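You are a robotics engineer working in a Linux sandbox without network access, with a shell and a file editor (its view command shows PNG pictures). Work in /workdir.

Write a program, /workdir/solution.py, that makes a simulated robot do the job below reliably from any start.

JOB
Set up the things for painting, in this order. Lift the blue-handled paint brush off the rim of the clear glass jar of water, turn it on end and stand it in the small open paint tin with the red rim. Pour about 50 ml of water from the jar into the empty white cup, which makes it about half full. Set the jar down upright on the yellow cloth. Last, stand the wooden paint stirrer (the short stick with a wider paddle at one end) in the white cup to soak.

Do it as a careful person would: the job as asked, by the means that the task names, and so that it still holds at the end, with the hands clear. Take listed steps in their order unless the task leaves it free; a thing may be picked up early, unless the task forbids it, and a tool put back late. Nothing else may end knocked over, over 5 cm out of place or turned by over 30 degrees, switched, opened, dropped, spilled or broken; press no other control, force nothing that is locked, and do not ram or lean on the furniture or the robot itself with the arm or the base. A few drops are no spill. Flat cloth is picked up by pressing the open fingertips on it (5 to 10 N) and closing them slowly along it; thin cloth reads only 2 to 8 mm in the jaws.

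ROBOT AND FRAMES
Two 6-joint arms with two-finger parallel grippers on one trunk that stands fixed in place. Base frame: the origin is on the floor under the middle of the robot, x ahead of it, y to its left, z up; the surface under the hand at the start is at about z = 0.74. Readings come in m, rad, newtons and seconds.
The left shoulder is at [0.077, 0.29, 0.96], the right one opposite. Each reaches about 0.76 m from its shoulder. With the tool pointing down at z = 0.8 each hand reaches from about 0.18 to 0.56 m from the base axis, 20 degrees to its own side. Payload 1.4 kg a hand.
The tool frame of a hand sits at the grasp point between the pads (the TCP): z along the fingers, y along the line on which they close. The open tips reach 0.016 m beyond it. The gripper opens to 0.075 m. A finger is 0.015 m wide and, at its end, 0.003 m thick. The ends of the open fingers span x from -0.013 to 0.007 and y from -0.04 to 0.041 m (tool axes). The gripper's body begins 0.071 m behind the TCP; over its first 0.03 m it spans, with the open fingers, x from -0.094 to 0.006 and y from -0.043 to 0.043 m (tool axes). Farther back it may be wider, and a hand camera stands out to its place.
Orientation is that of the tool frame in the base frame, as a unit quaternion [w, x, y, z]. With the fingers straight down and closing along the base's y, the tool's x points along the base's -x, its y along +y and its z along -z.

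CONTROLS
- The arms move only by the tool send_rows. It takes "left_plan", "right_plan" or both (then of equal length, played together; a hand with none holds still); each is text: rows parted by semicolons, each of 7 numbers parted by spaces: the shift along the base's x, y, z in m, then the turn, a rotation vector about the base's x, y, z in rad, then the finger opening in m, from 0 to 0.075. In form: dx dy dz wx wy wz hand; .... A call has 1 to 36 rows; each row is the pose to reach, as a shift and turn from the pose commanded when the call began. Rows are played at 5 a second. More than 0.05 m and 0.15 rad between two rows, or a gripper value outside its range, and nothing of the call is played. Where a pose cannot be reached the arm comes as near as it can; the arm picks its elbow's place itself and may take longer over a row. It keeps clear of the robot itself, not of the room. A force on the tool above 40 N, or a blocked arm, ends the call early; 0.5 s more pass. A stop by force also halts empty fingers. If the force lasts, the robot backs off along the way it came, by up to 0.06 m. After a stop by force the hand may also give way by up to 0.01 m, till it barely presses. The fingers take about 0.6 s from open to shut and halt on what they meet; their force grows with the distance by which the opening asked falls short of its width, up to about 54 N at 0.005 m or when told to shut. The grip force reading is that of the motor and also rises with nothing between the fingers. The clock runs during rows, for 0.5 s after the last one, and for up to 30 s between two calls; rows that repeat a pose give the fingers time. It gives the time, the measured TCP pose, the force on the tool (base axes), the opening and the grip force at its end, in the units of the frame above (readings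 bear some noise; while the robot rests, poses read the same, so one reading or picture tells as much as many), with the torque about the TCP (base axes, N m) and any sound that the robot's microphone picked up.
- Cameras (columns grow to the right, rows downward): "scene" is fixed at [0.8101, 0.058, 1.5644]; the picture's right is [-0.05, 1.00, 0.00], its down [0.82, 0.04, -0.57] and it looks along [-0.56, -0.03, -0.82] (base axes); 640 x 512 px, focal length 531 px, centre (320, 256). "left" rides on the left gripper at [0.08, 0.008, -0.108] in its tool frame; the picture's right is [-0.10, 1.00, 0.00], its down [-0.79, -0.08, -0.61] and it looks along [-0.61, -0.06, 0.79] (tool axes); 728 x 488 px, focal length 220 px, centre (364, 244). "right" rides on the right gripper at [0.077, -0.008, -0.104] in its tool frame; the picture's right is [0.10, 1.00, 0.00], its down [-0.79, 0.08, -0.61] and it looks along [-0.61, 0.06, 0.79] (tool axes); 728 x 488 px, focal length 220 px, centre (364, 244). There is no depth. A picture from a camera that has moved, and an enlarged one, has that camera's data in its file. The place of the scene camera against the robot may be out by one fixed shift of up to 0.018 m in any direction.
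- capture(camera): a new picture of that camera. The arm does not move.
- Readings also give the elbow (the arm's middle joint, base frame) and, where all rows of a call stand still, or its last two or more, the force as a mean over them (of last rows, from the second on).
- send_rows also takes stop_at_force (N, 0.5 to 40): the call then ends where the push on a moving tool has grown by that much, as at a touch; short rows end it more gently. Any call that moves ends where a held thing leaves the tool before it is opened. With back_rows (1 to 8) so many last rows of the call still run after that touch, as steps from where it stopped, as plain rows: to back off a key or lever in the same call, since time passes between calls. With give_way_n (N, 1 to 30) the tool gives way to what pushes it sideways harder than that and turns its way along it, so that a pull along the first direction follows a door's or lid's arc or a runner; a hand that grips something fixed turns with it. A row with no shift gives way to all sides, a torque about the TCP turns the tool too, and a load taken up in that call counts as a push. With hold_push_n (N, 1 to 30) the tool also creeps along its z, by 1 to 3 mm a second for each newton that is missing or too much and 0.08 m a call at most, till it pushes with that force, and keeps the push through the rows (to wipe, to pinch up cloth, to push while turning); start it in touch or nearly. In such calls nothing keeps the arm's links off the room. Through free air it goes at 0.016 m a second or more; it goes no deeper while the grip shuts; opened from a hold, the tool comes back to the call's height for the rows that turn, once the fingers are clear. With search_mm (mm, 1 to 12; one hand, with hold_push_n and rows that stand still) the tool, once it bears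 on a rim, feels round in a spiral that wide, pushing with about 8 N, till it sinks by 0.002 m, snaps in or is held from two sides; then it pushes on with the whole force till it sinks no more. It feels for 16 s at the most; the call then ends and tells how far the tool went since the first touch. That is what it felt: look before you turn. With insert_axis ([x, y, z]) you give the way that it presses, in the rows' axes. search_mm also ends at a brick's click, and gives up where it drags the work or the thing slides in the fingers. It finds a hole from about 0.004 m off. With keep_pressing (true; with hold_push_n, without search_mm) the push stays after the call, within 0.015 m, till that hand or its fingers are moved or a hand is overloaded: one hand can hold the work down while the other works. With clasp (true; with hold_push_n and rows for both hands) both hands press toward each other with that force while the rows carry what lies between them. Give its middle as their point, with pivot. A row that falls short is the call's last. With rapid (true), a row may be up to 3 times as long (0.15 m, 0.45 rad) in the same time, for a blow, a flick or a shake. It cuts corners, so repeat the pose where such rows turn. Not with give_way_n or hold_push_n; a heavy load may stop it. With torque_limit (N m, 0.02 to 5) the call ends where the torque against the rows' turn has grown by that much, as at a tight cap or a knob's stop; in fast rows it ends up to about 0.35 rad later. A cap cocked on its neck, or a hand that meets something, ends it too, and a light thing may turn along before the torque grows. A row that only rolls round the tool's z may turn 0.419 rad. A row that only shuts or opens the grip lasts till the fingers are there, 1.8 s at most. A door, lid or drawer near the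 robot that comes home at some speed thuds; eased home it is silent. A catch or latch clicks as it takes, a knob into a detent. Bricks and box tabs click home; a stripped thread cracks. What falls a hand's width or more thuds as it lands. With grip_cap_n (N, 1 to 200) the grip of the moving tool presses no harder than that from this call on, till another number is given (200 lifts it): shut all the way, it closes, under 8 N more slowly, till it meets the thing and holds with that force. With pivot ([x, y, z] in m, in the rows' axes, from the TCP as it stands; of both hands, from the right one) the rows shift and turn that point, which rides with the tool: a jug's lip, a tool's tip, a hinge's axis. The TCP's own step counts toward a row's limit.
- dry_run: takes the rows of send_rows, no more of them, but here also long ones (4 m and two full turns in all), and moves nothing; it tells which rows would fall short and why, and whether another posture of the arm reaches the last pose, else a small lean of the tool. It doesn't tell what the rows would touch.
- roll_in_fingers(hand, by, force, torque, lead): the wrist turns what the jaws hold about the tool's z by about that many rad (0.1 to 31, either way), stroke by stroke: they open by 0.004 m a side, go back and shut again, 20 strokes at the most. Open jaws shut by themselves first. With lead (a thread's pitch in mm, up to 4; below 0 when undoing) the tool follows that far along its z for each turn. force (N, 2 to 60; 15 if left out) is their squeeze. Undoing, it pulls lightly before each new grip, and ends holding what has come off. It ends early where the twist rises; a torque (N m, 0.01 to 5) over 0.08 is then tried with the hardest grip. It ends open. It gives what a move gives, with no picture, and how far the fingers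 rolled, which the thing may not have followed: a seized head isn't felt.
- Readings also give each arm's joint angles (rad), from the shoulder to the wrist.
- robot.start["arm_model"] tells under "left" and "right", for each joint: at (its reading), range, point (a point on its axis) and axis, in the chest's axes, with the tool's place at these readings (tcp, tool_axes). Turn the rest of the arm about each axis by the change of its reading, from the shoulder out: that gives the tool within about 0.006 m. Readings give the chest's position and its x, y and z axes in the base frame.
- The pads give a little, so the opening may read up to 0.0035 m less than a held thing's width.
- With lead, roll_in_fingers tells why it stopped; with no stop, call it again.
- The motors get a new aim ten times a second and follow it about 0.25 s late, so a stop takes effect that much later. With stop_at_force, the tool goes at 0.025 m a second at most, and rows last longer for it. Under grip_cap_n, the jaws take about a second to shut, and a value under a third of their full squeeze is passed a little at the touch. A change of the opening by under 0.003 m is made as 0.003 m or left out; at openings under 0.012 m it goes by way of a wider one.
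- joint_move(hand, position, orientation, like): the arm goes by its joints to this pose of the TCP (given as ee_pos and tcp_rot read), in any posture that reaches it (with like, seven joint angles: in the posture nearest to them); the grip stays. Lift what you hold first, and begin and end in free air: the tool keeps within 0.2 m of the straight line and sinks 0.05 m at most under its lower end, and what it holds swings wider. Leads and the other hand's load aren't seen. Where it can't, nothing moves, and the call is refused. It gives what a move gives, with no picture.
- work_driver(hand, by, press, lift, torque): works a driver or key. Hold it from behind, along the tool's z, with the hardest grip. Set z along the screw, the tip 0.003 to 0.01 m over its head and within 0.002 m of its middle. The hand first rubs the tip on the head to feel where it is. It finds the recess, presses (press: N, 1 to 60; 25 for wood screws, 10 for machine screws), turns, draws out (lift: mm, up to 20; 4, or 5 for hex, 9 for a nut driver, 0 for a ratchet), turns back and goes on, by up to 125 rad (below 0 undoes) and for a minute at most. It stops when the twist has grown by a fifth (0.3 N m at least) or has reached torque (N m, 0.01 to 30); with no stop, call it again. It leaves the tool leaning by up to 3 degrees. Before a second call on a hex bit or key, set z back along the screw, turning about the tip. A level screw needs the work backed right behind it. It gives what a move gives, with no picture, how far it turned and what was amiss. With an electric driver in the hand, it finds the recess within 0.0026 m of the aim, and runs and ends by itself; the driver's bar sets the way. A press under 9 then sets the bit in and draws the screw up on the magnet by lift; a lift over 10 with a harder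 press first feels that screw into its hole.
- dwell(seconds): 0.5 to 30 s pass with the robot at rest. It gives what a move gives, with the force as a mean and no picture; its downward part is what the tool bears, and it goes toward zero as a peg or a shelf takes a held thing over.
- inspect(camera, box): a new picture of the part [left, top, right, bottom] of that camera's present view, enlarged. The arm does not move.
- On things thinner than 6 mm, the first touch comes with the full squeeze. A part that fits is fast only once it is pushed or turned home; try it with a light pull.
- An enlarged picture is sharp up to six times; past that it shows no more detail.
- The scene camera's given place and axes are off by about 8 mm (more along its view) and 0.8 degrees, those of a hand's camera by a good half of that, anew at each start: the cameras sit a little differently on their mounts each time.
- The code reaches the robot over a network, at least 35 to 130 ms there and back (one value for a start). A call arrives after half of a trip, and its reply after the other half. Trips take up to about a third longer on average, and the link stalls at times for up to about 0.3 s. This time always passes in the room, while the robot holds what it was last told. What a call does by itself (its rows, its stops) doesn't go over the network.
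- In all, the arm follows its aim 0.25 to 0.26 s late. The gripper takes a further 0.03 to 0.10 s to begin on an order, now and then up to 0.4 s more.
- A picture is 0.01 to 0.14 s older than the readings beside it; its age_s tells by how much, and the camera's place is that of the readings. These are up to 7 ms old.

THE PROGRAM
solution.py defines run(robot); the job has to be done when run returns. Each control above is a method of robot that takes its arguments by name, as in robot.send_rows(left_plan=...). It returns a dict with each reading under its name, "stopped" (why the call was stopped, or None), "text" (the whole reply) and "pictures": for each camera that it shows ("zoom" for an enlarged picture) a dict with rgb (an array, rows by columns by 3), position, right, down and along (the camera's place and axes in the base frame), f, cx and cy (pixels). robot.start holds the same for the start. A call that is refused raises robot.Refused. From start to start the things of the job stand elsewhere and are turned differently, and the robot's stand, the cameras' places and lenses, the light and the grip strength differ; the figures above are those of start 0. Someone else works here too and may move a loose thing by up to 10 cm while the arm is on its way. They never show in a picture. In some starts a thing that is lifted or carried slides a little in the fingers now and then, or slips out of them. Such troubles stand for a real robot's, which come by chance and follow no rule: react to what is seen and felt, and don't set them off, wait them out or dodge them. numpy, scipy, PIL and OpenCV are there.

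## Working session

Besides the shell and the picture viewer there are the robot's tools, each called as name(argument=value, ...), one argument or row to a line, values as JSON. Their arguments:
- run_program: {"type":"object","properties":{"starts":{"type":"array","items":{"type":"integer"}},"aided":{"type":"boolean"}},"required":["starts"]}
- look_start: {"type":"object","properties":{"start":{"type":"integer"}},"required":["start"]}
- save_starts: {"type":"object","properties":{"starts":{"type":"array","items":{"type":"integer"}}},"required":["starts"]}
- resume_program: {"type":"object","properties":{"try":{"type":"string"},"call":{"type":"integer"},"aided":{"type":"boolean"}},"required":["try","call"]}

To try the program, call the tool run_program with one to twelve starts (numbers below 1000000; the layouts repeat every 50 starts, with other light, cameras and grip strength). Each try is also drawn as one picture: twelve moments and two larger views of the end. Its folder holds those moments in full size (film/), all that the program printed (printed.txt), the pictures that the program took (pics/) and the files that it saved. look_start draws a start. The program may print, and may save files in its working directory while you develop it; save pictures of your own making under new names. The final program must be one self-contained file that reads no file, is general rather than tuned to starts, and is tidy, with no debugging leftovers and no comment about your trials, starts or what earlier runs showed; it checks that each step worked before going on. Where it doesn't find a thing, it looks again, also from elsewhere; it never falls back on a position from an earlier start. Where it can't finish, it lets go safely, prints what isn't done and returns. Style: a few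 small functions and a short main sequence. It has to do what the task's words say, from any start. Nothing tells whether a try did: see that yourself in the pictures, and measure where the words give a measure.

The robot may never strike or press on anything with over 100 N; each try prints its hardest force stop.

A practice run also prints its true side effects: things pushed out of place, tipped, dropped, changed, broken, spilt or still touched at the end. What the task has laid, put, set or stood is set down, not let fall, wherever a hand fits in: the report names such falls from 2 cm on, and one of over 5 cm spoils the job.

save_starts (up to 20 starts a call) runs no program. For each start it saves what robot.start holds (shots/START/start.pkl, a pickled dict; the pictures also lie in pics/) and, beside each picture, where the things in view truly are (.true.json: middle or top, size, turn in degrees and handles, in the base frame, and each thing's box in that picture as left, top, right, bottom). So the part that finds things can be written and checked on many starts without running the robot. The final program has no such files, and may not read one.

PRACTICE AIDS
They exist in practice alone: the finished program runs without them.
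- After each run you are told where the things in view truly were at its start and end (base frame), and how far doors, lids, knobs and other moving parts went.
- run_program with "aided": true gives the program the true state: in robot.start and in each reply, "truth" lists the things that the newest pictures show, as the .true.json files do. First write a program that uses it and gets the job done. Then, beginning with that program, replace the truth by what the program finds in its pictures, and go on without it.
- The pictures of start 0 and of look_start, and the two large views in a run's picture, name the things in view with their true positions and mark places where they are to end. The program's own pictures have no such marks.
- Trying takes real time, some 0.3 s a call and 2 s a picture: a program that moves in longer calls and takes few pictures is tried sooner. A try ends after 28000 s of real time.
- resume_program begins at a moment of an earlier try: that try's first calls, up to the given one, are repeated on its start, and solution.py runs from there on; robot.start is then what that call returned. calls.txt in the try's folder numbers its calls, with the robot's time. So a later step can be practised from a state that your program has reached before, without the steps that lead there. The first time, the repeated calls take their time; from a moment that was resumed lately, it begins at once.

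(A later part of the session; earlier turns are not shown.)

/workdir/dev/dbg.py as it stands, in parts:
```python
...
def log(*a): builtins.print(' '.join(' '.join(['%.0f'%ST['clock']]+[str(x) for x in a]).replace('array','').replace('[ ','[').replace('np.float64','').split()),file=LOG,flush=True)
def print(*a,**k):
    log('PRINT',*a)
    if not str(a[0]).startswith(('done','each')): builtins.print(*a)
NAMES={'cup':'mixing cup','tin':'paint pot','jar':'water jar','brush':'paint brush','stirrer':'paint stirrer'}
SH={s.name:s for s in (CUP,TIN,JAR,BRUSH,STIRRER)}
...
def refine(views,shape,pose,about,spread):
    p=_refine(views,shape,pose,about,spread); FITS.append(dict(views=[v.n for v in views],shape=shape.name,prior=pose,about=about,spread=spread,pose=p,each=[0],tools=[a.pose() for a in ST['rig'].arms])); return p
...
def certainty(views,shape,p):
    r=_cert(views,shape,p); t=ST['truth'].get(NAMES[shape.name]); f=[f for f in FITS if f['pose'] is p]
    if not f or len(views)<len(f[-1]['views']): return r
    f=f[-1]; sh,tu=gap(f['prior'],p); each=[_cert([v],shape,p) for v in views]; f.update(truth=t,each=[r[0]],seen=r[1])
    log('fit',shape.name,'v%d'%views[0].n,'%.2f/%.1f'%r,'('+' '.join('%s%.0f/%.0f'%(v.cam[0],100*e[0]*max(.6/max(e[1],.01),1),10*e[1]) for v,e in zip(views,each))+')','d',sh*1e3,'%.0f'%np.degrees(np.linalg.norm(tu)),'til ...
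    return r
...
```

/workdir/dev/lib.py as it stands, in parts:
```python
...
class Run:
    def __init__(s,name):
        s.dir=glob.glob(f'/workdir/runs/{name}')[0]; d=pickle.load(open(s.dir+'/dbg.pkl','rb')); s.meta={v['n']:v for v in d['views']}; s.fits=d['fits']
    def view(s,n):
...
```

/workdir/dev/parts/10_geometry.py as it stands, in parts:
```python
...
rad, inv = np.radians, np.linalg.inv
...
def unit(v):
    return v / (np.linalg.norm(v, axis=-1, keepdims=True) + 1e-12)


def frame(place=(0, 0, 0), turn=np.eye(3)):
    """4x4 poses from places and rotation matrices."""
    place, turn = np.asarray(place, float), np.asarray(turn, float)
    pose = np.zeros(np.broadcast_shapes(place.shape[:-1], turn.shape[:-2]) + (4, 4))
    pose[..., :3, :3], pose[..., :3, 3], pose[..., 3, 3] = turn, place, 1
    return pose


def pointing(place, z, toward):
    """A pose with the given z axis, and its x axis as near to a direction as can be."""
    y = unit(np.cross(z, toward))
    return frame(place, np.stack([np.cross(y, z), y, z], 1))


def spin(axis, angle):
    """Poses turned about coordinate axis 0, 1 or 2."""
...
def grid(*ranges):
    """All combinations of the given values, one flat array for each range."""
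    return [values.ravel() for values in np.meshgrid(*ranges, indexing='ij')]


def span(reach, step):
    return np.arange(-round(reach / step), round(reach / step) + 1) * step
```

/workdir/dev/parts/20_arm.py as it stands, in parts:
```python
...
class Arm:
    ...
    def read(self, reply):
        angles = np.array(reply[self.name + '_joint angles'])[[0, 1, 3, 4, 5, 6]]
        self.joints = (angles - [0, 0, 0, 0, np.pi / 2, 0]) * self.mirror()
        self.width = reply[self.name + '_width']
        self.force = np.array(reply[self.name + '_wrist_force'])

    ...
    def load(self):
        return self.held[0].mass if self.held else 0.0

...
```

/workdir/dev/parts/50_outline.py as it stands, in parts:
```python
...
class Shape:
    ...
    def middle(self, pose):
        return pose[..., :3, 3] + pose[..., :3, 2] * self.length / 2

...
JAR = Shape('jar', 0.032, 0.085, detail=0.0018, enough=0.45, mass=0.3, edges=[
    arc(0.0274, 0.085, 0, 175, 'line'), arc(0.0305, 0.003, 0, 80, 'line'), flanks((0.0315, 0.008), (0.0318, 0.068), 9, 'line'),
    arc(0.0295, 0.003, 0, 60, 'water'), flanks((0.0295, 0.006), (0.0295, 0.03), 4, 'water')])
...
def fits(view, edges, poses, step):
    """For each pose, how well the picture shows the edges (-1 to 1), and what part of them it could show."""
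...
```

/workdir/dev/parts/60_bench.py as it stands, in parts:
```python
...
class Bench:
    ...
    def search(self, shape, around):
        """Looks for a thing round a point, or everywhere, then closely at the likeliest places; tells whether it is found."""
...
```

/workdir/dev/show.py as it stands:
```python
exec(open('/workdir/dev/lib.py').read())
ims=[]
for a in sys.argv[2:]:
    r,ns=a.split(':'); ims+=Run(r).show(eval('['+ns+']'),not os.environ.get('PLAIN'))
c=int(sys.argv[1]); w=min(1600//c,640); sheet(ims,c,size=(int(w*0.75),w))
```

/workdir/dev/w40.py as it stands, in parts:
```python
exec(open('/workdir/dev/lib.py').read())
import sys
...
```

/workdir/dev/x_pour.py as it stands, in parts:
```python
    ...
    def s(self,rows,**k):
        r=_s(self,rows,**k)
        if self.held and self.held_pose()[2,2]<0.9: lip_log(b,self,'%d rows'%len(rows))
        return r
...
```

```bash
cd /workdir/runs; for s in 107 101 104 103; do echo == $s; grep -E "gauge|stroke|water_in_cup|LIP|PRINT the cup" 040_start$s/log.txt | cut -c1-200; done; echo; awk '/holding jar/{c++} c==1' 040_start107/log.txt | head -60 | cut -c1-200
```

```text
== 107
211 gauge #160 [131.9 26.9 132.6 42. 133.3 50.1] (12s)
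240 gauge #188 [131.2 31.1 131.9 34.4 131.9 58.4] (20s)
240 stroke #188 ((131.9), 50, ([49.1, 71.5]), 25) (0s)
249 LIP 24 rows tilt 49.9 49 est [5.1 4.8 21.8] true [-8.5 4.3 21. ]
249 LIP checked tilt 44.4 49 est [-1.2 5.2 28.3] true [-9.3 4. 25.8]
254 LIP 5 rows tilt 48.6 53 est [3.5 -0.8 40.7] true [3.4 -2.7 37.1]
260 LIP 26 rows tilt 43.7 45 est [0.3 -1. 46.8] true [1.6 -3.3 42.4]
270 gauge #206 [57.4 31. 60.1 47.8 59.5 55.6] (6s)
270 water_in_cup #209 ((71.67137416508791), 153) (6s)
270 PRINT the cup holds about 72 ml
== 101
198 gauge #153 [132.6 46.4 134.6 42.4 132.6 53.7] (12s)
228 gauge #182 [58.1 10.1 131.9 55.1 132.6 42.3] (19s)
228 stroke #182 ((132.6), 50, ([49.1, 71.5]), 25) (0s)
236 LIP 23 rows tilt 47.2 47 est [6.7 -1.3 50.6] true [2.2 0.8 52.4]
236 LIP checked tilt 45.7 47 est [4.7 -0.4 50.9] true [2. 0.8 52.7]
242 LIP 4 rows tilt 48.9 50 est [3.3 0.5 38.6] true [0.6 2.2 41.8]
247 LIP 26 rows tilt 43.6 45 est [1.6 0.4 45.1] true [-1.1 2.5 47.5]
257 gauge #200 [73.1 23.5 73.8 69.3 76.6 43.1] (6s)
257 water_in_cup #203 ((58.07675413928564), 150) (6s)
257 PRINT the cup holds about 58 ml
== 104
194 gauge #155 [134.6 29.6 134.6 43.3 133.3 58.7] (7s)
222 gauge #182 [46.5 6. 133.3 58.7 87.5 15.8] (10s)
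222 stroke #182 ((133.3), 50, ([48.6, 71. ]), 25) (0s)
230 LIP 23 rows tilt 46.9 47 est [7.1 1.4 48.7] true [7.7 0.1 46.6]
230 LIP checked tilt 46.4 47 est [8.2 1.2 48.6] true [8.4 0.8 47. ]
235 LIP 4 rows tilt 48.3 49 est [3.2 0.2 41.6] true [2.3 -0.2 39.3]
241 LIP 26 rows tilt 43.2 44 est [1.3 -2.1 47.2] true [1.5 -3.2 44.8]
251 gauge #200 [75.9 5.9 77.2 54. 79.3 21.7] (7s)
251 water_in_cup #203 ((56.77519791727311), 148) (7s)
251 PRINT the cup holds about 57 ml
== 103
198 gauge #158 [134.6 50.7 134.6 41.6 132.6 52.8] (6s)
228 gauge #188 [132.6 51.7 67. 14.4 133.3 12.6] (9s)
228 stroke #188 ((133.0), 50, ([48.6, 71. ]), 25) (0s)
236 LIP 24 rows tilt 46.6 47 est [6.5 -2.3 47.2] true [7. -3.8 45.9]
236 LIP checked tilt 45.6 47 est [7.4 -2.3 46.1] true [6.8 -3.8 46.7]
240 LIP 4 rows tilt 48.4 49 est [2.3 1.8 44.1] true [2.3 1.1 45.3]
246 LIP 26 rows tilt 43.4 44 est [3.1 -1. 43.4] true [2.9 -1.2 43.6]
254 gauge #206 [77.9 52.1 72.5 18. 75.2 70.4] (6s)
254 water_in_cup #209 ((56.34365070053537), 154) (6s)
254 PRINT the cup holds about 56 ml

232 CHECKPOINT holding jar 175 398MB
232 pick_up #175 None (132s)
232 fit cup v127 0.95/1.4 (s95/10 l97/4) d [-0.2 -0.6 0. ] 0 tilt 0 err [-7.3 -4.5 0. ] 0 0.74
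238 travel #178 ('right', ([ 0.6, 25.9, 105.8, 43.9, -58.3, -84.9])) (39s)
238 fit cup v129 0.70/2.6 (s94/8 l74/10 r44/8) d [0.5 0.8 0. ] 0 tilt 0 err [-6.8 -3.7 0. ] 0 0.739
240 fit jar v132 0.24/2.1 (s30/7 l27/6 r18/7) d [1.3 -3.2 -0.5] 0 tilt 2 err [-6.9 3. 27.7] 3 0.795
240 fit jar v132 0.60/2.2 (s63/8 l64/8 r56/6) d [-0.5 -8.7 -24.2] 0 tilt 2 err [-8.7 -2.4 3.9] 3 0.795
240 fit jar v132 0.46/2.3 (s47/8 l50/7 r45/8) d [-0.1 -11.9 -15.6] 13 tilt 11 err [-8.2 3.6 11.8] 3 0.795
240 gauge #188 [131.2 31.1 131.9 34.4 131.9 58.4] (20s)
240 stroke #188 ((131.9), 50, ([49.1, 71.5]), 25) (0s)
249 LIP 24 rows tilt 49.9 49 est [5.1 4.8 21.8] true [-8.5 4.3 21. ]
249 fit jar v138 0.71/1.4 (s32/0 l81/6 r71/8) d [0.4 -1.2 1.4] 0 tilt 50 err [-8.7 -0.3 2.2] 49 0.753
249 fit jar v138 0.73/1.5 (s29/0 l78/6 r74/8) d [-0.1 -4.8 -1.2] 0 tilt 50 err [-9.3 -3.9 -0.4] 49 0.753
249 fit jar v138 0.79/1.4 (s0/0 l62/6 r82/8) d [-0.8 -2.6 -1.2] 5 tilt 44 err [-9.8 -4.5 2.6] 49 0.753
249 LIP checked tilt 44.4 49 est [-1.2 5.2 28.3] true [-9.3 4. 25.8]
249 check_tilt #195 None (21s)
249 fit cup v144 0.93/1.9 (s95/8 l88/10 r91/1) d [1.4 8.8 0. ] 0 tilt 0 err [-7.3 -3.9 0. ] 0 0.74
254 LIP 5 rows tilt 48.6 53 est [3.5 -0.8 40.7] true [3.4 -2.7 37.1]
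260 LIP 26 rows tilt 43.7 45 est [0.3 -1. 46.8] true [1.6 -3.3 42.4]
270 gauge #206 [57.4 31. 60.1 47.8 59.5 55.6] (6s)
270 water_in_cup #209 ((71.67137416508791), 153) (6s)
270 PRINT the cup holds about 72 ml
270 CHECKPOINT step 209 398MB
270 persist #209 None (450s)
270 PRINT done: pour 50 ml of water into the cup
280 travel #213 ('right', ([32.5, 64.7, 45.8, 20.3, -1.5, 4.1])) (14s)
280 fit jar v156 0.58/2.1 (s44/6 l62/7 r67/8) d [-0.6 -0.8 -2.3] 0 tilt 1 err [-5.7 -5.3 0.8] 4 0.767
280 fit jar v156 0.58/2.1 (s44/6 l62/7 r67/8) d [-0.5 -1.1 -2.2] 0 tilt 1 err [-5.6 -5.6 0.8] 4 0.767
280 fit jar v156 0.64/2.1 (s55/6 l78/7 r67/8) d [3. 0.7 -3.9] 5 tilt 4 err [-5. -5.5 -0.9] 4 0.767
280 on_cloth #219 True (8s)
284 reach #220 ((0.0016408733718293823), 'right', ([1.4, -0.7, -0.4]), 'w58.4', ([-4.3, -2.5, -1.1])) (3s)
289 touch_down #225 (True, ([599.1, 52.7, 742.4]), ([5.8, 3.6, -0.7])) (17s)
291 grip #226 w66.3 (3s)
292 grip #227 w75.0 (2s)
300 fit jar v162 0.63/3.0 (s57/10 l76/10 r78/10) d [1.5 -3.9 0. ] 0 tilt 0 err [-5.3 -7.9 -0.5] 0 0.74
300 on_cloth #235 True (5s)
300 CHECKPOINT step 235 398MB
300 persist #235 None (82s)
300 PRINT done: set the jar on the cloth
300 fit cup v168 0.97/3.0 (s97/10 l94/10 r99/10) d [-0.4 -0.9 0. ] 0 tilt 0 err [-7.7 -4.8 0. ] 0 0.74
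300 fit stirrer v171 0.85/2.0 (s81/10 r96/10) d [0.9 -0.9 0. ] 0 tilt 90 err [-9.2 -3.5 0. ] 0 0.74
300 fit stirrer v171 0.67/2.0 (s65/10 r73/10) d [-1.8 -1.3 0. ] 3 tilt 90 err [-9.1 -3.3 0. ] 0 0.74
300 best_stick_grasp #240 ((0.021), 'right', ([-9.6, 20.8, 139.7, 17.7, -3.4, 70.8])) (0s)
308 travel #241 ('right', ([-9.1, 6.1, 133.3, 38.6, -3.8, 71.3])) (8s)
308 fit stirrer v173 0.88/2.0 (s83/10 r93/10) d [1. -1.2 0. ] 0 tilt 90 err [-8.1 -4.6 0. ] 0 0.74
308 fit stirrer v173 0.69/2.0 (s65/10 r73/10) d [-1.8 -0.3 0. ] 2 tilt 90 err [-8.5 -3.3 0. ] 0 0.74
310 reach #244 ((0.0006702502908264022), 'right', ([-0.3, -0.6, 0.2]), 'w33.7', ([0. , 0.7, 1.1])) (3s)
310 fit stirrer v175 0.88/2.0 (s83/10 r93/10) d [0.7 -0. 0. ] 0 tilt 90 err [-7.6 -4.7 0. ] 0 0.74
310 fit stirrer v175 0.62/2.0 (s58/10 r66/10) d [0.8 0.1 0. ] 0 tilt 90 err [-7.6 -4.6 0. ] 0 0.74
313 reach #247 ((0.00044899207582801856), 'right', ([0.3, 0.2, -0.2]), 'w33.7', ([0.6, 1.1, 2.4])) (3s)
315 grip #248 w19.7 (2s)
317 touch_down #250 (True, ([299.1, -294.1, 757. ]), ([-1.3, 0.1, 6.5])) (3s)
319 grip #252 w6.7 (4s)
321 CHECKPOINT holding stirrer 253 398MB
321 pick_up #253 None (32s)
327 travel #254 ('right', ([39.3, 12.9, 130.4, -16.2, 60.9, 38.5])) (12s)
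327 fit stirrer v177 0.72/2.0 (s75/8 l51/6 r74/6) d [-1.5 -0.6 1.1] 0 tilt 15 err [-6.3 -3.1 3.3] 75 0.826
327 fit stirrer v177 0.71/2.0 (s74/8 l48/6 r74/6) d [-1.2 -0.7 2.3] 0 tilt 15 err [-6. -3.2 4.5] 75 0.826
327 fit stirrer v177 0.72/2.1 (s77/8 l47/6 r72/7) d [-2.2 -0.1 1.7] 1 tilt 16 err [-6.1 -3. 3.6] 75 0.826
327 fit stirrer v177 0.73/2.0 (s77/8 l49/6 r73/6) d [-2.3 0.1 2. ] 1 tilt 16 err [-6.2 -2.8 3.9] 75 0.826
```

View /workdir/runs/040_start107/film.png

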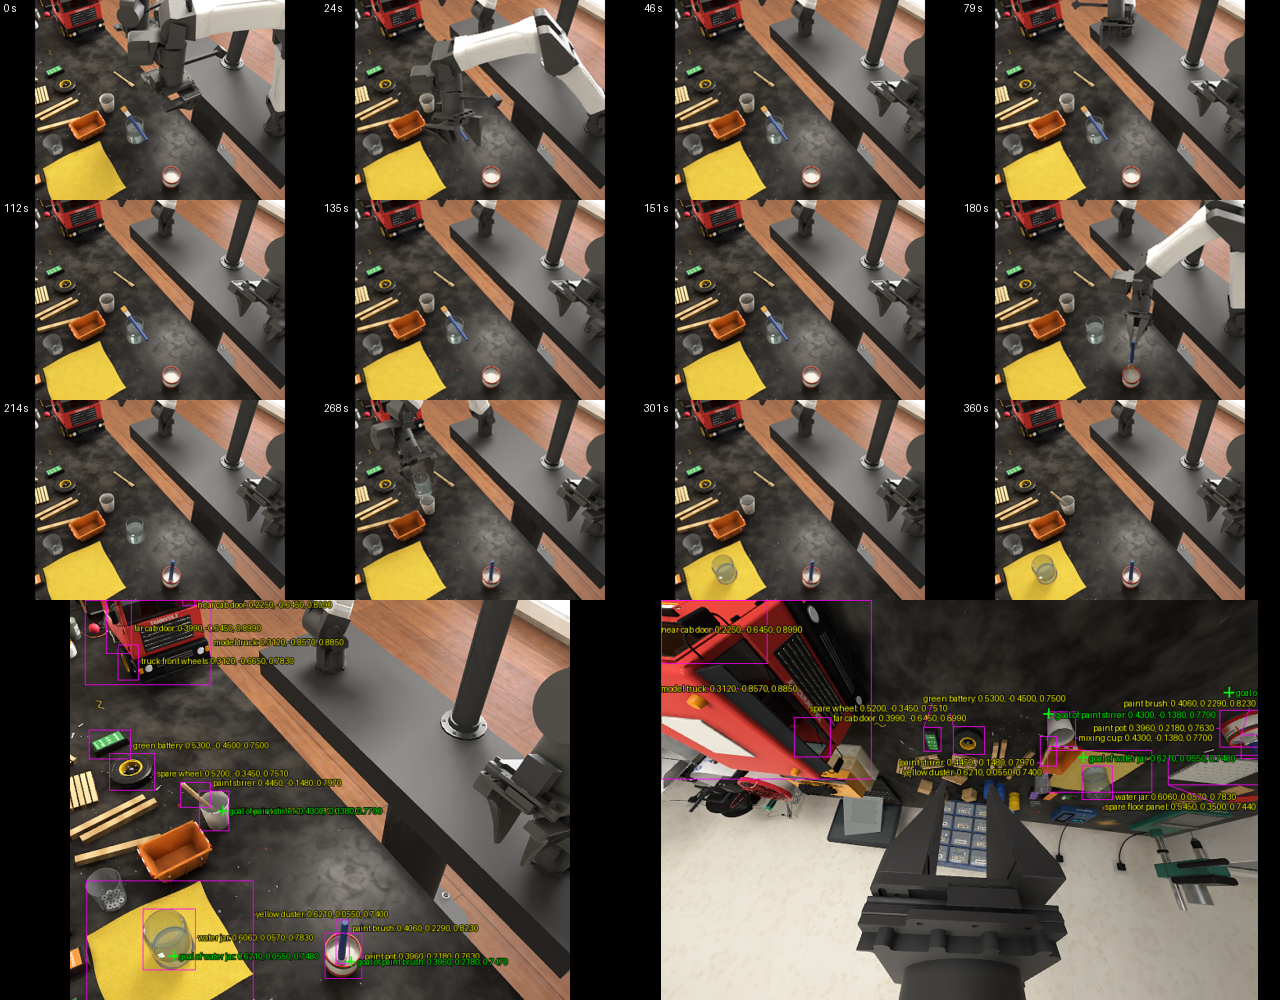

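```bash
cd /workdir/runs && for d in 03[5-8]_start* 040_start*; do python - $d <<'EOF'
import sys,re
d=sys.argv[1]; L=open(d+'/log.txt').read().splitlines(); o=[]
for i,l in enumerate(L):
    if 'LIP checked' in l:
        pre=[x for x in L[:i] if re.search(r'LIP \d+ rows',x)][-1]; fits=[x for x in L[i-4:i] if 'fit jar' in x]
        post=[x for x in L[i:] if re.search(r'LIP \d+ rows',x)][:1]; cup=[x for x in L[i:] if 'cup holds' in x][:1]
        g=lambda x:re.search(r'tilt ([\d.]+) (\d+)',x).groups()
        st=[x for x in L[:i] if 'stroke' in x][-1]
        o.append('w%s pre %s/%s chk %s | %s | %s | %s'%(re.search(r'\(\(([\d.]+)',st)[1],*g(pre),g(l)[0],' '.join(re.search(r' (-?[\d.]+)/',x)[1]+'@'+re.search(r'tilt (\d+)',x)[1] for x in fits),re.search(r'\((s.*?)\)',fits[0])[1] if fits and '(s' in fits[0] else '',cup and cup[0].split()[-2]))
print(d[:3],d[9:],' ;; '.join(o))
EOF
done
```

```text
035 81 
035 82 
035 83 
035 84 
035 85 
035 86 
035 87 
036 50 
036 51 
036 52 
036 86 
036 87 
036 88 
036 89 
037 53 
037 54 
037 55 
037 56 
037 57 
037 58 
037 59 
038 110 w134.0 pre 46.8/48 chk 47.3 | 0.75@47 0.74@47 0.75@47 | s87/5 l54/9 r73/8 | 49
038 111 w133.3 pre 46.9/47 chk 46.9 | 0.68@47 0.68@47 0.69@44 | s60/4 l52/8 r75/8 | 51
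038 112 w132.6 pre 47.0/47 chk 47.5 | 0.80@47 0.82@47 0.80@47 | s83/6 l67/7 r81/8 | 53
038 113 w134.2 pre 46.7/47 chk 45.7 | 0.76@47 0.75@47 0.74@45 | s83/4 l52/7 r77/8 | 56
038 114 w134.0 pre 46.7/46 chk 46.2 | 0.74@47 0.75@47 0.75@45 | s81/6 l41/8 r78/8 | 52
038 115 w133.2 pre 46.8/47 chk 46.3 | 0.75@47 0.75@47 0.75@46 | s84/5 l75/8 r45/7 | 53
038 116 w132.5 pre 46.9/47 chk 46.9 | 0.72@47 0.72@47 0.72@47 | s78/5 l75/7 r51/9 | 53
038 117 w133.3 pre 46.7/47 chk 46.2 | 0.75@47 0.75@47 0.73@44 | s85/5 l46/9 r77/8 | 55
040 100 w133.3 pre 46.8/47 chk 46.8 | 0.70@47 0.70@47 0.69@47 | s72/4 l64/7 r69/8 | 50
040 101 w132.6 pre 47.2/47 chk 45.7 | 0.69@47 0.64@47 0.72@45 | s62/7 l72/8 r87/6 | 58
040 102 w134.1 pre 46.4/46 chk 46.4 | 0.88@46 0.91@46 0.89@47 | s0/0 r88/7 | 54
040 103 w133.0 pre 46.6/47 chk 45.6 | 0.74@47 0.75@47 0.74@45 | s77/6 l60/8 r76/8 | 56
040 104 w133.3 pre 46.9/47 chk 46.4 | 0.77@47 0.77@47 0.74@43 | s80/5 l77/8 r68/7 | 57
040 105 w133.1 pre 46.6/47 chk 46.6 | 0.70@47 0.71@47 0.71@47 | s72/2 l56/9 r73/8 | 54
040 106 w133.2 pre 46.5/46 chk 46.0 | 0.69@46 0.69@46 0.66@47 | s67/5 l56/8 r74/8 | 54
040 107 w131.9 pre 49.9/49 chk 44.4 | 0.71@50 0.73@50 0.79@44 | s32/0 l81/6 r71/8 | 72
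```

```bash
cd /workdir/dev && python show.py 3 '040_start107:132,133,134,138,139,140'
```

```text
(no output)
```

View /workdir/dev/m0.png

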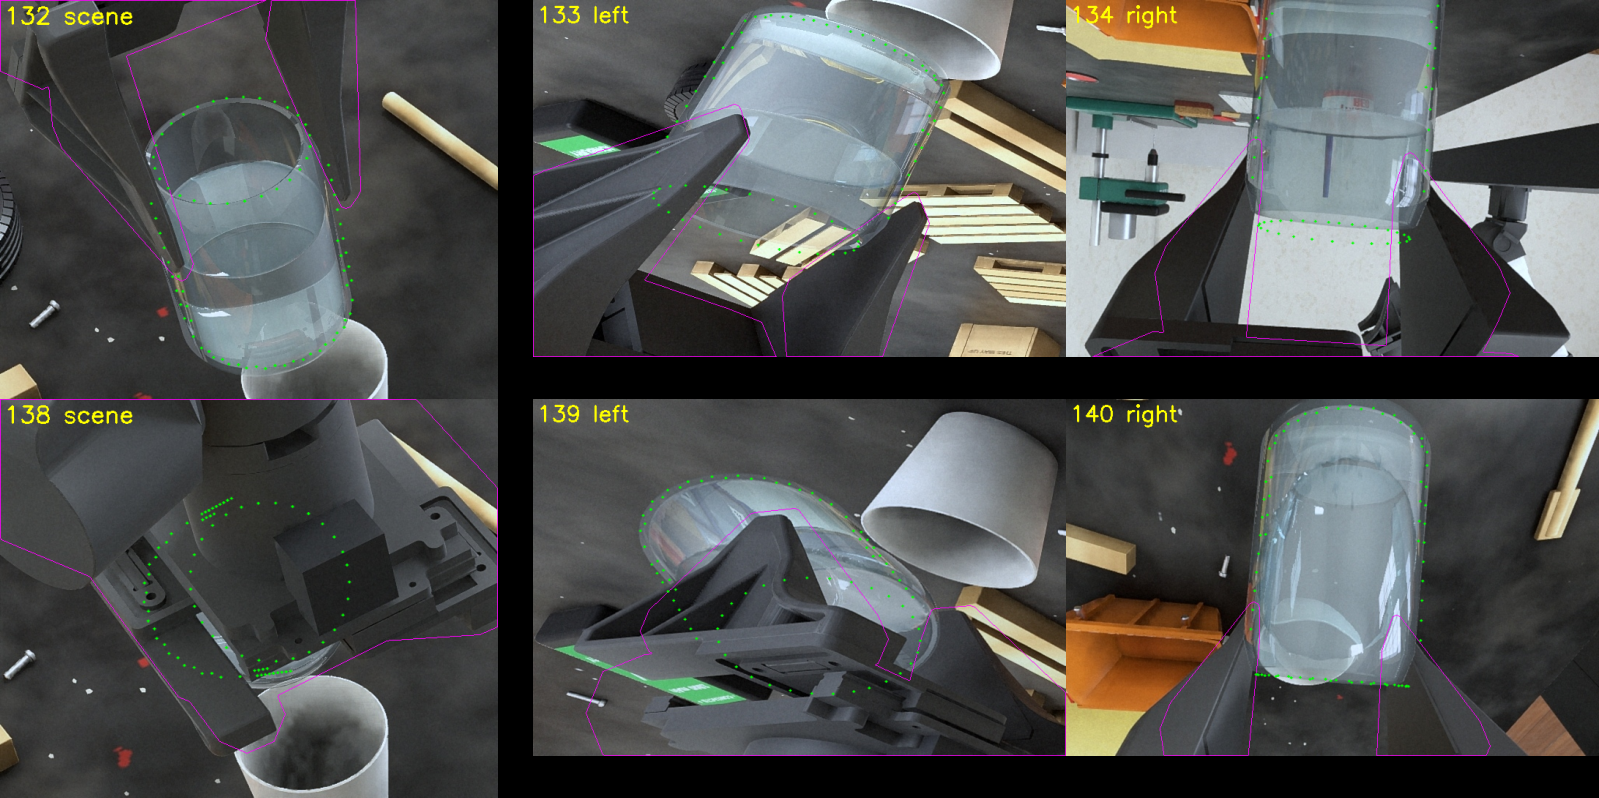

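```bash
cd /workdir/dev && cat > w41.py <<'EOF'
exec(open('/workdir/dev/lib.py').read())
import sys,re
out=[]
for d in sorted(glob.glob('/workdir/runs/0[2-4][0-9]_start*'))[int(sys.argv[1])::2]:
    if not os.path.exists(d+'/dbg.pkl') or int(os.path.basename(d)[:3])<26: continue
    R=Run(os.path.basename(d))
    for f in R.fits:
        if f['shape']=='jar' and list(f['spread'])==[0.002,0.001,0.002,0,0,0] and f.get('truth') and f['prior'][2,2]<0.85:
            views=[R.view(n) for n in f['views']]; tool=f['about']; opts=[]
            for shift,turn,doubt in ((0.002,0,0),(0.018,0,0.05),(0.012,0.35,0.07)):
                p=refine(views,JAR,f['prior'],tool,[shift,0.001,shift,0,turn,0]); opts.append((certainty(views,JAR,p)[0],doubt,p))
            angles=rad(span(12,0.5)); curves=[]
            for pose in (max(opts[:2],key=lambda o:o[0]-o[1])[2],max(opts,key=lambda o:o[0]-o[1])[2]):
                about=pointing(JAR.middle(pose),pose[:3,2],-Z); turned=about@spin(1,angles)@inv(about)@pose; c=[]
                for view in views:
                    shifts=frame(np.transpose(grid(span(0.004,0.0005),span(0.004,0.0005)))@view.pose[:3,:2].T)
                    poses=(shifts@turned[:,None]).reshape(-1,4,4); r=fits(view,JAR.edges[:3],poses,0.0012)
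                    c.append(dict(cam=view.cam,s=r[0].reshape(len(angles),-1).max(1),seen=r[1].mean(),side=abs(unit(view.eye-JAR.middle(pose))@about[:3,1]),far=np.linalg.norm(view.eye-JAR.middle(pose))))
                curves.append((np.degrees(np.arccos(turned[:,2,2])),c))
            out.append(dict(run=os.path.basename(d),v=f['views'][0],prior=np.degrees(np.arccos(f['prior'][2,2])),true=f['truth']['tilt'],opts=[(o[0],np.degrees(np.arccos(o[2][2,2]))) for o in opts],curves=curves))
            pickle.dump(out,open('w41_%s.pkl'%sys.argv[1],'wb'))
print(len(out))
EOF
(timeout 570 python w41.py 0 > w41_0.txt 2>&1 &) ; timeout 570 python w41.py 1 > w41_1.txt 2>&1; sleep 8; cat w41_?.txt
```

```text
28
29
```

```bash
cd /workdir/dev && cat > w42.py <<'EOF'
import pickle,numpy as np,re
D=sorted(pickle.load(open('w41_0.pkl','rb'))+pickle.load(open('w41_1.pkl','rb')),key=lambda d:(d['run'],d['v']))
for d in D:
    t,c=d['curves'][0]; mid=len(t)//2
    tot=sum(x['s'] for x in c); k=tot.argmax()
    print(d['run'][:3],d['run'][9:],'prior %.1f true %d'%(d['prior'],d['true']),'opts',' '.join('%.2f'%o[0] for o in d['opts']),'%.0f'%d['opts'][2][1],'| sum %+.1f gain %.2f |'%(t[k]-t[mid],tot[k]-tot[mid]),' '.join('%s%+.1f g%.2f sd%.1f'%(x['cam'][0],t[x['s'].argmax()]-t[mid],x['s'].max()-x['s'][mid],x['side']) for x in c if x['seen']>0.15))
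EOF
python w42.py
```

```text
026 3 prior 47.2 true 47 opts 0.79 0.77 0.67 44 | sum +0.5 gain 0.01 | s+0.5 g0.00 sd0.3 l+1.5 g0.02 sd0.1 r-0.5 g0.00 sd0.1
026 60 prior 48.8 true 49 opts 0.76 0.76 0.73 50 | sum -1.0 gain 0.01 | s+2.0 g0.01 sd0.5 l-3.0 g0.05 sd0.0 r+2.0 g0.03 sd0.0
026 62 prior 47.0 true 47 opts 0.81 0.81 0.81 48 | sum +0.5 gain 0.02 | s+1.5 g0.01 sd0.7 l+2.0 g0.03 sd0.1 r+0.5 g0.01 sd0.0
026 64 prior 46.8 true 47 opts 0.78 0.78 0.78 47 | sum -0.5 gain 0.01 | s-2.0 g0.01 sd0.5 l-1.0 g0.01 sd0.1 r+0.5 g0.00 sd0.0
026 65 prior 47.9 true 48 opts 0.68 0.65 0.67 47 | sum -0.5 gain 0.01 | s-1.0 g0.01 sd0.5 l+0.0 g0.00 sd0.4 r-1.0 g0.01 sd0.2
026 66 prior 47.0 true 61 opts 0.56 0.55 0.57 57 | sum +9.5 gain 0.05 | s-2.0 g0.01 sd0.1 l+11.0 g0.13 sd0.4 r+1.5 g0.01 sd0.4
027 66 prior 47.2 true 47 opts 0.70 0.70 0.70 47 | sum -12.0 gain 0.04 | l-3.5 g0.05 sd0.2 r-0.5 g0.00 sd0.5
027 69 prior 46.3 true 46 opts 0.67 0.67 0.53 50 | sum +0.0 gain 0.00 | l+0.5 g0.00 sd0.1 r-1.5 g0.03 sd0.0
027 71 prior 47.6 true 48 opts 0.79 0.79 0.79 48 | sum -1.0 gain 0.01 | s+0.0 g0.00 sd0.5 l-1.0 g0.01 sd0.2 r-1.5 g0.01 sd0.1
027 72 prior 47.3 true 47 opts 0.75 0.67 0.68 47 | sum +0.5 gain 0.01 | s-0.5 g0.01 sd0.3 r+1.0 g0.01 sd0.0
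027 73 prior 46.7 true 47 opts 0.76 0.69 0.73 45 | sum +1.0 gain 0.01 | s-1.5 g0.01 sd0.7 l+0.5 g0.00 sd0.0 r+9.5 g0.05 sd0.1
027 74 prior 46.5 true 47 opts 0.81 0.81 0.80 48 | sum -0.5 gain 0.00 | l-1.0 g0.01 sd0.5 r+3.5 g0.03 sd0.1
034 70 prior 46.4 true 46 opts 0.75 0.74 0.73 46 | sum +0.0 gain 0.00 | s+7.5 g0.01 sd0.5 l-1.5 g0.02 sd0.3 r+0.5 g0.00 sd0.1
034 75 prior 46.7 true 45 opts 0.72 0.74 0.70 41 | sum -1.5 gain 0.06 | s+5.0 g0.03 sd0.7 l-2.0 g0.04 sd0.1 r-1.0 g0.02 sd0.1
034 76 prior 46.6 true 44 opts 0.70 0.71 0.73 45 | sum -1.5 gain 0.08 | s+12.0 g0.01 sd0.6 l+1.0 g0.01 sd0.3 r-2.5 g0.08 sd0.1
034 76 prior 57.5 true 51 opts 0.58 0.61 0.74 51 | sum -6.0 gain 0.24 | s-3.0 g0.01 sd0.6 l-6.0 g0.10 sd0.3 r-7.0 g0.15 sd0.1
034 77 prior 46.9 true 45 opts 0.69 0.71 0.71 43 | sum -2.5 gain 0.12 | l-1.5 g0.02 sd0.1 r-2.5 g0.11 sd0.3
034 78 prior 46.9 true 47 opts 0.77 0.77 0.76 46 | sum +0.5 gain 0.00 | s+2.0 g0.03 sd0.8 l-8.5 g0.03 sd0.2 r+0.0 g0.00 sd0.1
034 79 prior 46.4 true 47 opts 0.75 0.74 0.75 44 | sum -2.0 gain 0.02 | s-1.5 g0.00 sd0.5 l-2.0 g0.03 sd0.2 r+0.5 g0.00 sd0.1
034 80 prior 46.9 true 46 opts 0.71 0.72 0.70 45 | sum -0.5 gain 0.03 | s+4.5 g0.01 sd0.5 l-0.5 g0.02 sd0.3 r-0.5 g0.01 sd0.0
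035 81 prior 47.2 true 46 opts 0.77 0.75 0.77 45 | sum -0.5 gain 0.01 | s+3.5 g0.00 sd0.6 l-1.0 g0.01 sd0.1 r+6.5 g0.05 sd0.0
035 82 prior 46.8 true 47 opts 0.80 0.82 0.82 46 | sum +0.5 gain 0.00 | s+0.5 g0.00 sd0.2 l+3.0 g0.01 sd0.2 r+0.5 g0.00 sd0.1
035 83 prior 46.3 true 47 opts 0.76 0.76 0.71 50 | sum +1.5 gain 0.08 | s+4.5 g0.13 sd0.1 l+1.0 g0.02 sd0.1 r-11.5 g0.04 sd0.0
035 84 prior 46.5 true 47 opts 0.78 0.78 0.78 46 | sum +0.0 gain 0.00 | s+0.0 g0.00 sd0.8 l+0.5 g0.00 sd0.5 r-10.0 g0.04 sd0.1
035 85 prior 46.9 true 47 opts 0.72 0.73 0.72 46 | sum -0.5 gain 0.01 | s+0.5 g0.00 sd0.5 l-1.5 g0.02 sd0.4 r-0.5 g0.01 sd0.1
035 86 prior 46.7 true 46 opts 0.74 0.74 0.73 48 | sum -1.0 gain 0.02 | s-1.0 g0.00 sd0.7 l-1.5 g0.01 sd0.2 r-1.0 g0.01 sd0.1
035 87 prior 47.2 true 47 opts 0.70 0.71 0.71 46 | sum +0.0 gain 0.00 | s-0.5 g0.00 sd0.7 l+0.5 g0.00 sd0.5 r+0.0 g0.00 sd0.4
036 50 prior 46.8 true 47 opts 0.78 0.78 0.77 47 | sum +0.5 gain 0.02 | s+0.5 g0.00 sd0.5 l+0.5 g0.02 sd0.1 r+0.5 g0.00 sd0.0
036 51 prior 46.7 true 47 opts 0.75 0.77 0.73 37 | sum +1.0 gain 0.02 | l+1.5 g0.03 sd0.0 r-12.0 g0.11 sd0.0
036 52 prior 47.2 true 47 opts 0.79 0.79 0.77 49 | sum -1.0 gain 0.00 | s-6.0 g0.02 sd0.7 l-12.0 g0.07 sd0.1 r+1.5 g0.01 sd0.1
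036 86 prior 47.0 true 47 opts 0.71 0.71 0.72 48 | sum +0.0 gain 0.00 | s+1.0 g0.00 sd0.7 l+0.5 g0.00 sd0.2 r+0.0 g0.00 sd0.1
036 87 prior 47.4 true 47 opts 0.71 0.70 0.69 44 | sum +0.0 gain 0.00 | s-4.0 g0.02 sd0.7 l+2.5 g0.01 sd0.5 r+0.0 g0.00 sd0.4
036 88 prior 46.4 true 46 opts 0.70 0.70 0.75 35 | sum -0.5 gain 0.00 | s-3.5 g0.01 sd0.5 l-0.5 g0.01 sd0.1 r+0.0 g0.00 sd0.1
036 89 prior 47.3 true 47 opts 0.80 0.80 0.80 47 | sum +0.0 gain 0.00 | s-3.0 g0.01 sd0.5 l-1.5 g0.01 sd0.1 r+0.5 g0.00 sd0.0
037 53 prior 46.9 true 46 opts 0.76 0.73 0.75 46 | sum -0.5 gain 0.01 | s+1.5 g0.01 sd0.0 l+2.5 g0.03 sd0.1 r-0.5 g0.01 sd0.1
037 54 prior 46.7 true 46 opts 0.76 0.76 0.76 46 | sum -0.5 gain 0.01 | s-1.5 g0.01 sd0.7 l-0.5 g0.00 sd0.1 r-0.5 g0.01 sd0.0
037 55 prior 46.6 true 46 opts 0.74 0.75 0.76 46 | sum -1.0 gain 0.01 | s-1.0 g0.00 sd0.1 l-1.0 g0.01 sd0.1 r-9.0 g0.01 sd0.0
037 56 prior 46.9 true 47 opts 0.68 0.68 0.67 47 | sum -0.5 gain 0.00 | s+3.5 g0.01 sd0.7 l-1.0 g0.02 sd0.1 r+0.5 g0.00 sd0.0
037 57 prior 46.6 true 47 opts 0.83 0.82 0.82 47 | sum +0.5 gain 0.00 | s-12.0 g0.00 sd0.5 l+1.0 g0.01 sd0.4 r+0.5 g0.00 sd0.1
037 58 prior 46.2 true 47 opts 0.81 0.82 0.83 45 | sum +1.5 gain 0.02 | s+2.0 g0.02 sd0.6 l-0.5 g0.00 sd0.0 r+3.0 g0.07 sd0.2
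037 59 prior 46.8 true 47 opts 0.76 0.77 0.80 45 | sum +0.5 gain 0.03 | s-2.0 g0.00 sd0.6 l+11.5 g0.06 sd0.3 r+0.5 g0.00 sd0.1
038 110 prior 46.8 true 48 opts 0.75 0.75 0.75 47 | sum +0.5 gain 0.00 | s+0.5 g0.00 sd0.7 l+0.0 g0.00 sd0.2 r+1.0 g0.02 sd0.0
038 111 prior 46.9 true 47 opts 0.68 0.68 0.69 44 | sum -0.5 gain 0.00 | s+0.0 g0.00 sd0.5 l-9.0 g0.05 sd0.1 r-1.5 g0.02 sd0.0
038 112 prior 47.0 true 47 opts 0.80 0.82 0.80 47 | sum +0.5 gain 0.02 | s+2.0 g0.01 sd0.1 l+0.5 g0.01 sd0.1 r+0.5 g0.01 sd0.0
038 113 prior 46.7 true 47 opts 0.75 0.75 0.74 45 | sum -1.5 gain 0.03 | s-1.5 g0.01 sd0.2 l-1.5 g0.03 sd0.0 r-1.0 g0.01 sd0.1
038 114 prior 46.7 true 46 opts 0.74 0.74 0.74 45 | sum -0.5 gain 0.01 | s-0.5 g0.00 sd0.8 l-9.0 g0.13 sd0.1 r+0.5 g0.00 sd0.1
038 115 prior 46.8 true 47 opts 0.74 0.74 0.75 46 | sum -1.0 gain 0.02 | s+1.0 g0.01 sd0.0 l-7.5 g0.01 sd0.5 r-1.5 g0.04 sd0.1
038 116 prior 46.9 true 47 opts 0.72 0.72 0.71 47 | sum +0.0 gain 0.00 | s+0.0 g0.00 sd0.1 l+0.5 g0.01 sd0.0 r-2.0 g0.03 sd0.0
038 117 prior 46.7 true 47 opts 0.75 0.75 0.73 44 | sum -4.5 gain 0.03 | s-3.5 g0.01 sd0.5 l-6.5 g0.10 sd0.1 r+0.5 g0.01 sd0.1
040 100 prior 46.8 true 47 opts 0.70 0.70 0.69 47 | sum -0.5 gain 0.00 | s-0.5 g0.00 sd0.4 l-2.0 g0.03 sd0.4 r+1.0 g0.01 sd0.0
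040 101 prior 47.2 true 47 opts 0.69 0.63 0.72 45 | sum -2.0 gain 0.08 | s-5.0 g0.07 sd0.4 l-1.5 g0.02 sd0.1 r+0.0 g0.00 sd0.2
040 102 prior 46.4 true 46 opts 0.91 0.90 0.89 47 | sum +0.0 gain 0.00 | r+0.0 g0.00 sd0.1
040 103 prior 46.6 true 47 opts 0.74 0.74 0.74 45 | sum -1.0 gain 0.02 | s+5.0 g0.03 sd0.1 l-9.5 g0.07 sd0.1 r-1.0 g0.01 sd0.1
040 104 prior 46.9 true 47 opts 0.76 0.76 0.74 43 | sum -0.5 gain 0.01 | s-2.0 g0.00 sd0.5 l+0.5 g0.00 sd0.5 r-12.0 g0.04 sd0.1
040 105 prior 46.6 true 47 opts 0.70 0.70 0.70 47 | sum +0.0 gain 0.00 | s+1.0 g0.00 sd0.4 l-1.5 g0.01 sd0.1 r+0.5 g0.00 sd0.1
040 106 prior 46.5 true 46 opts 0.68 0.69 0.66 47 | sum -0.5 gain 0.01 | s+0.0 g0.00 sd0.5 l-1.0 g0.03 sd0.1 r+0.0 g0.00 sd0.0
040 107 prior 49.9 true 49 opts 0.70 0.72 0.79 44 | sum -1.0 gain 0.03 | l-1.0 g0.02 sd0.4 r-6.0 g0.03 sd0.1
```

```bash
cd /workdir/dev && cat > w43.py <<'EOF'
import pickle,numpy as np,re
D=sorted(pickle.load(open('w41_0.pkl','rb'))+pickle.load(open('w41_1.pkl','rb')),key=lambda d:(d['run'],d['v']))
def ev(name,f):
    e=np.array([f(d)-d['true'] for d in D]); k=[i for i,d in enumerate(D) if d['run']!='026_start66']
    print('%-28s mean %+.2f rms %.2f  >1.3: %s'%(name,e[k].mean(),np.sqrt((e[k]**2).mean()),' '.join('%s:%+.1f'%(D[i]['run'][9:],e[i]) for i in np.flatnonzero(abs(e)>1.3))))
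def pen(which,slope,fixed,gain=1):
    def f(d):
        t,c=d['curves'][which]; a=abs(t-t[len(t)//2]); k=(sum(x['s'] for x in c)-slope*np.radians(a)-fixed*(a>0.01)).argmax(); return t[len(t)//2]+gain*(t[k]-t[len(t)//2])
    return f
ev('prior',lambda d:d['prior']); ev('current',pen(1,0.85,0))
for slope in (0.4,0.6,0.85,1.2):
    for fixed in (0,0.01,0.02,0.03): ev('shift only %.2f %.2f'%(slope,fixed),pen(0,slope,fixed))
EOF
python w43.py
```

```text
prior                        mean +0.25 rms 1.09  >1.3: 66:-14.0 75:+1.7 76:+2.6 76:+6.5 77:+1.9
current                      mean -0.15 rms 0.87  >1.3: 66:-13.0 113:-1.8 101:-1.3 103:-1.4 107:-4.6
shift only 0.40 0.00         mean -0.15 rms 0.71  >1.3: 66:-11.5 71:-1.4 79:-2.6 113:-1.8 101:-1.3 103:-1.4
shift only 0.40 0.01         mean -0.00 rms 0.56  >1.3: 66:-11.5 113:-1.8 101:-1.3 103:-1.4
shift only 0.40 0.02         mean +0.02 rms 0.56  >1.3: 66:-14.0 113:-1.8 101:-1.3
shift only 0.40 0.03         mean +0.05 rms 0.52  >1.3: 66:-14.0 101:-1.3
shift only 0.60 0.00         mean -0.08 rms 0.61  >1.3: 66:-13.0 113:-1.8 101:-1.3 103:-1.4
shift only 0.60 0.01         mean +0.04 rms 0.60  >1.3: 66:-14.0 113:-1.8 101:-1.3 103:-1.4
shift only 0.60 0.02         mean +0.06 rms 0.51  >1.3: 66:-14.0 101:-1.3
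shift only 0.60 0.03         mean +0.06 rms 0.52  >1.3: 66:-14.0 101:-1.3
shift only 0.85 0.00         mean -0.07 rms 0.62  >1.3: 66:-13.0 113:-1.8 101:-1.3 103:-1.4
shift only 0.85 0.01         mean +0.05 rms 0.56  >1.3: 66:-14.0 113:-1.8 101:-1.3
shift only 0.85 0.02         mean +0.06 rms 0.51  >1.3: 66:-14.0 101:-1.3
shift only 0.85 0.03         mean +0.06 rms 0.52  >1.3: 66:-14.0 101:-1.3
shift only 1.20 0.00         mean -0.01 rms 0.54  >1.3: 66:-14.0 101:-1.3 103:-1.4
shift only 1.20 0.01         mean +0.09 rms 0.52  >1.3: 66:-14.0 101:-1.3
shift only 1.20 0.02         mean +0.06 rms 0.52  >1.3: 66:-14.0 101:-1.3
shift only 1.20 0.03         mean +0.06 rms 0.52  >1.3: 66:-14.0 101:-1.3
```

```bash
cd /workdir/runs && awk '/holding jar/{c++} c==1' 026_start66/log.txt | head -30 | cut -c1-180; echo; awk '/holding jar/{c++} c==1' 034_start76/log.txt | grep -E "LIP|stroke|PRINT|reach|grip" | head -20 | cut -c1-180
```

```text
322 CHECKPOINT holding jar 241 361MB
322 pick_up #241 None (57s)
334 travel #246 ('left', ([-18.6, 58.9, 54.8, 35. , -20.3, -27.7])) (27s)
334 fit jar v168 0.72/1.7 (s67/4 l75/8 r72/5) d [1.2 1.2 2.4] 0 tilt 1 err [0.1 -0.4 1.1] 2 0.779
334 fit jar v168 0.72/1.7 (s66/4 l75/8 r71/5) d [2.4 1.3 2.6] 1 tilt 1 err [0.9 -0.5 1.2] 2 0.779
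334 PRINT each cloth 22 0
338 reach #253 ('left', ([0.7, -0. , 0.2]), 'w63.6', ([3.1, -1. , 0.6])) (5s)
342 touch_down #257 (True, ([630.4, 153.8, 740.7]), ([-0.1, -0.2, 1.4])) (16s)
344 grip #258 w71.6 (4s)
345 grip #259 w74.5 (3s)
352 fit jar v174 0.67/3.0 (s63/10 l71/10 r77/10) d [2.8 4.9 0. ] 0 tilt 0 err [2.8 4.6 -0.5] 0 0.741
352 PRINT each cloth 23 0
352 CHECKPOINT step 267 361MB
352 persist #267 None (280s)
352 PRINT done: set the jar on the cloth
352 fit cup v180 0.90/3.0 (s88/10 l89/10 r96/10) d [2.8 -2.1 0. ] 0 tilt 0 err [2.7 0.7 0. ] 0 0.74
352 fit stirrer v183 0.92/3.0 (s93/10 l91/10 r89/10) d [0.5 -0.2 0. ] 0 tilt 90 err [2.5 0.2 0. ] 0 0.74
352 fit stirrer v183 0.71/3.0 (s73/10 l70/10 r64/10) d [-0.5 0.2 0. ] 1 tilt 90 err [2.4 0.2 0. ] 0 0.74
352 best_stick_grasp #273 ((0.021), 'right', ([33.9, 30.6, 121.5, 21.7, -4.5, -31.4])) (0s)
361 travel #274 ('right', ([32.1, 17.7, 118.8, 37.8, -4.7, -33.1])) (9s)
361 fit stirrer v186 0.92/3.0 (s94/10 l91/10 r91/10) d [0.8 -0.5 0. ] 0 tilt 90 err [3.6 -0.4 0. ] 0 0.74
361 fit stirrer v186 0.67/3.0 (s70/10 l69/10 r63/10) d [1.4 -0.5 0. ] 0 tilt 90 err [3.5 -0.2 0. ] 0 0.74
364 reach #279 ('right', ([-0.4, 0.6, 0.1]), 'w33.6', ([-0.9, -0.3, 1.9])) (4s)
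364 fit stirrer v189 0.92/3.0 (s94/10 l91/10 r89/10) d [-0. 0.1 0. ] 0 tilt 90 err [3.6 -0.4 0. ] 0 0.74
364 fit stirrer v189 0.72/2.9 (s79/9 l71/10 r66/10) d [-1.6 0.8 0. ] 2 tilt 90 err [3.6 -0.3 0. ] 0 0.74
368 reach #283 ('right', ([0.4, -0.1, -0.5]), 'w33.6', ([0. , -0.4, 1.7])) (4s)
369 grip #284 w20.6 (2s)
371 touch_down #286 (True, ([330.2, -131.7, 758.2]), ([-3.1, -1.8, 4.8])) (3s)
374 grip #288 w6.5 (4s)
376 CHECKPOINT holding stirrer 289 361MB

231 PRINT each gauge [55.4 12.1 131.9 30.2 132.6 34.3]
231 PRINT each stroke water 133.3 tilts 48.6 71.0 rows 25
239 LIP 24 rows tilt 46.6 44 est [5.3 1.9 51.6] true [3.1 2.8 49.9]
244 LIP 3 rows tilt 48.4 45 est [3.2 -2.5 42.6] true [0.8 -2.9 40.3]
249 LIP 26 rows tilt 43.1 40 est [2.6 1.9 43.4] true [1.2 1.2 41.9]
259 PRINT each gauge [101.2 19.6 92.3 38.5 88.9 58.3]
259 PRINT each cup level 30.5 score 0.86 v143
259 PRINT cup 39.23807115538375 jar 133.28108658084278 42.37531195417161
265 PRINT each gauge [90.9 19.3 90.9 35.3 87.5 64.3]
265 PRINT each stroke water 90.1 tilts 59.9 72.5 rows 18
274 LIP 29 rows tilt 57.5 51 est [9.5 1. 34.6] true [3.4 0.6 29.2]
279 LIP 8 rows tilt 59.6 59 est [1.5 0. 30.5] true [0.6 -1.9 29.3]
284 LIP 19 rows tilt 54.4 54 est [4.1 -0.6 30.4] true [2.8 -1.7 30. ]
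294 PRINT each gauge [75.2 21.9 71.8 43.5 73.1 65.8]
294 PRINT each cup level 42.5 score 0.92 v167
294 PRINT cup 58.95023577026812 jar 90.13499372694335 17.271292240529576
294 PRINT done: pour 50 ml of water into the cup
294 PRINT the right arm finds no clear way; trying again
307 reach #252 (np.True_, 'right', ([1.1, -0.1, 0.9]), 'w62.1', ([-3.2, -0.3, -0.3])) (10s)
314 grip #257 w70.1 (5s)
```

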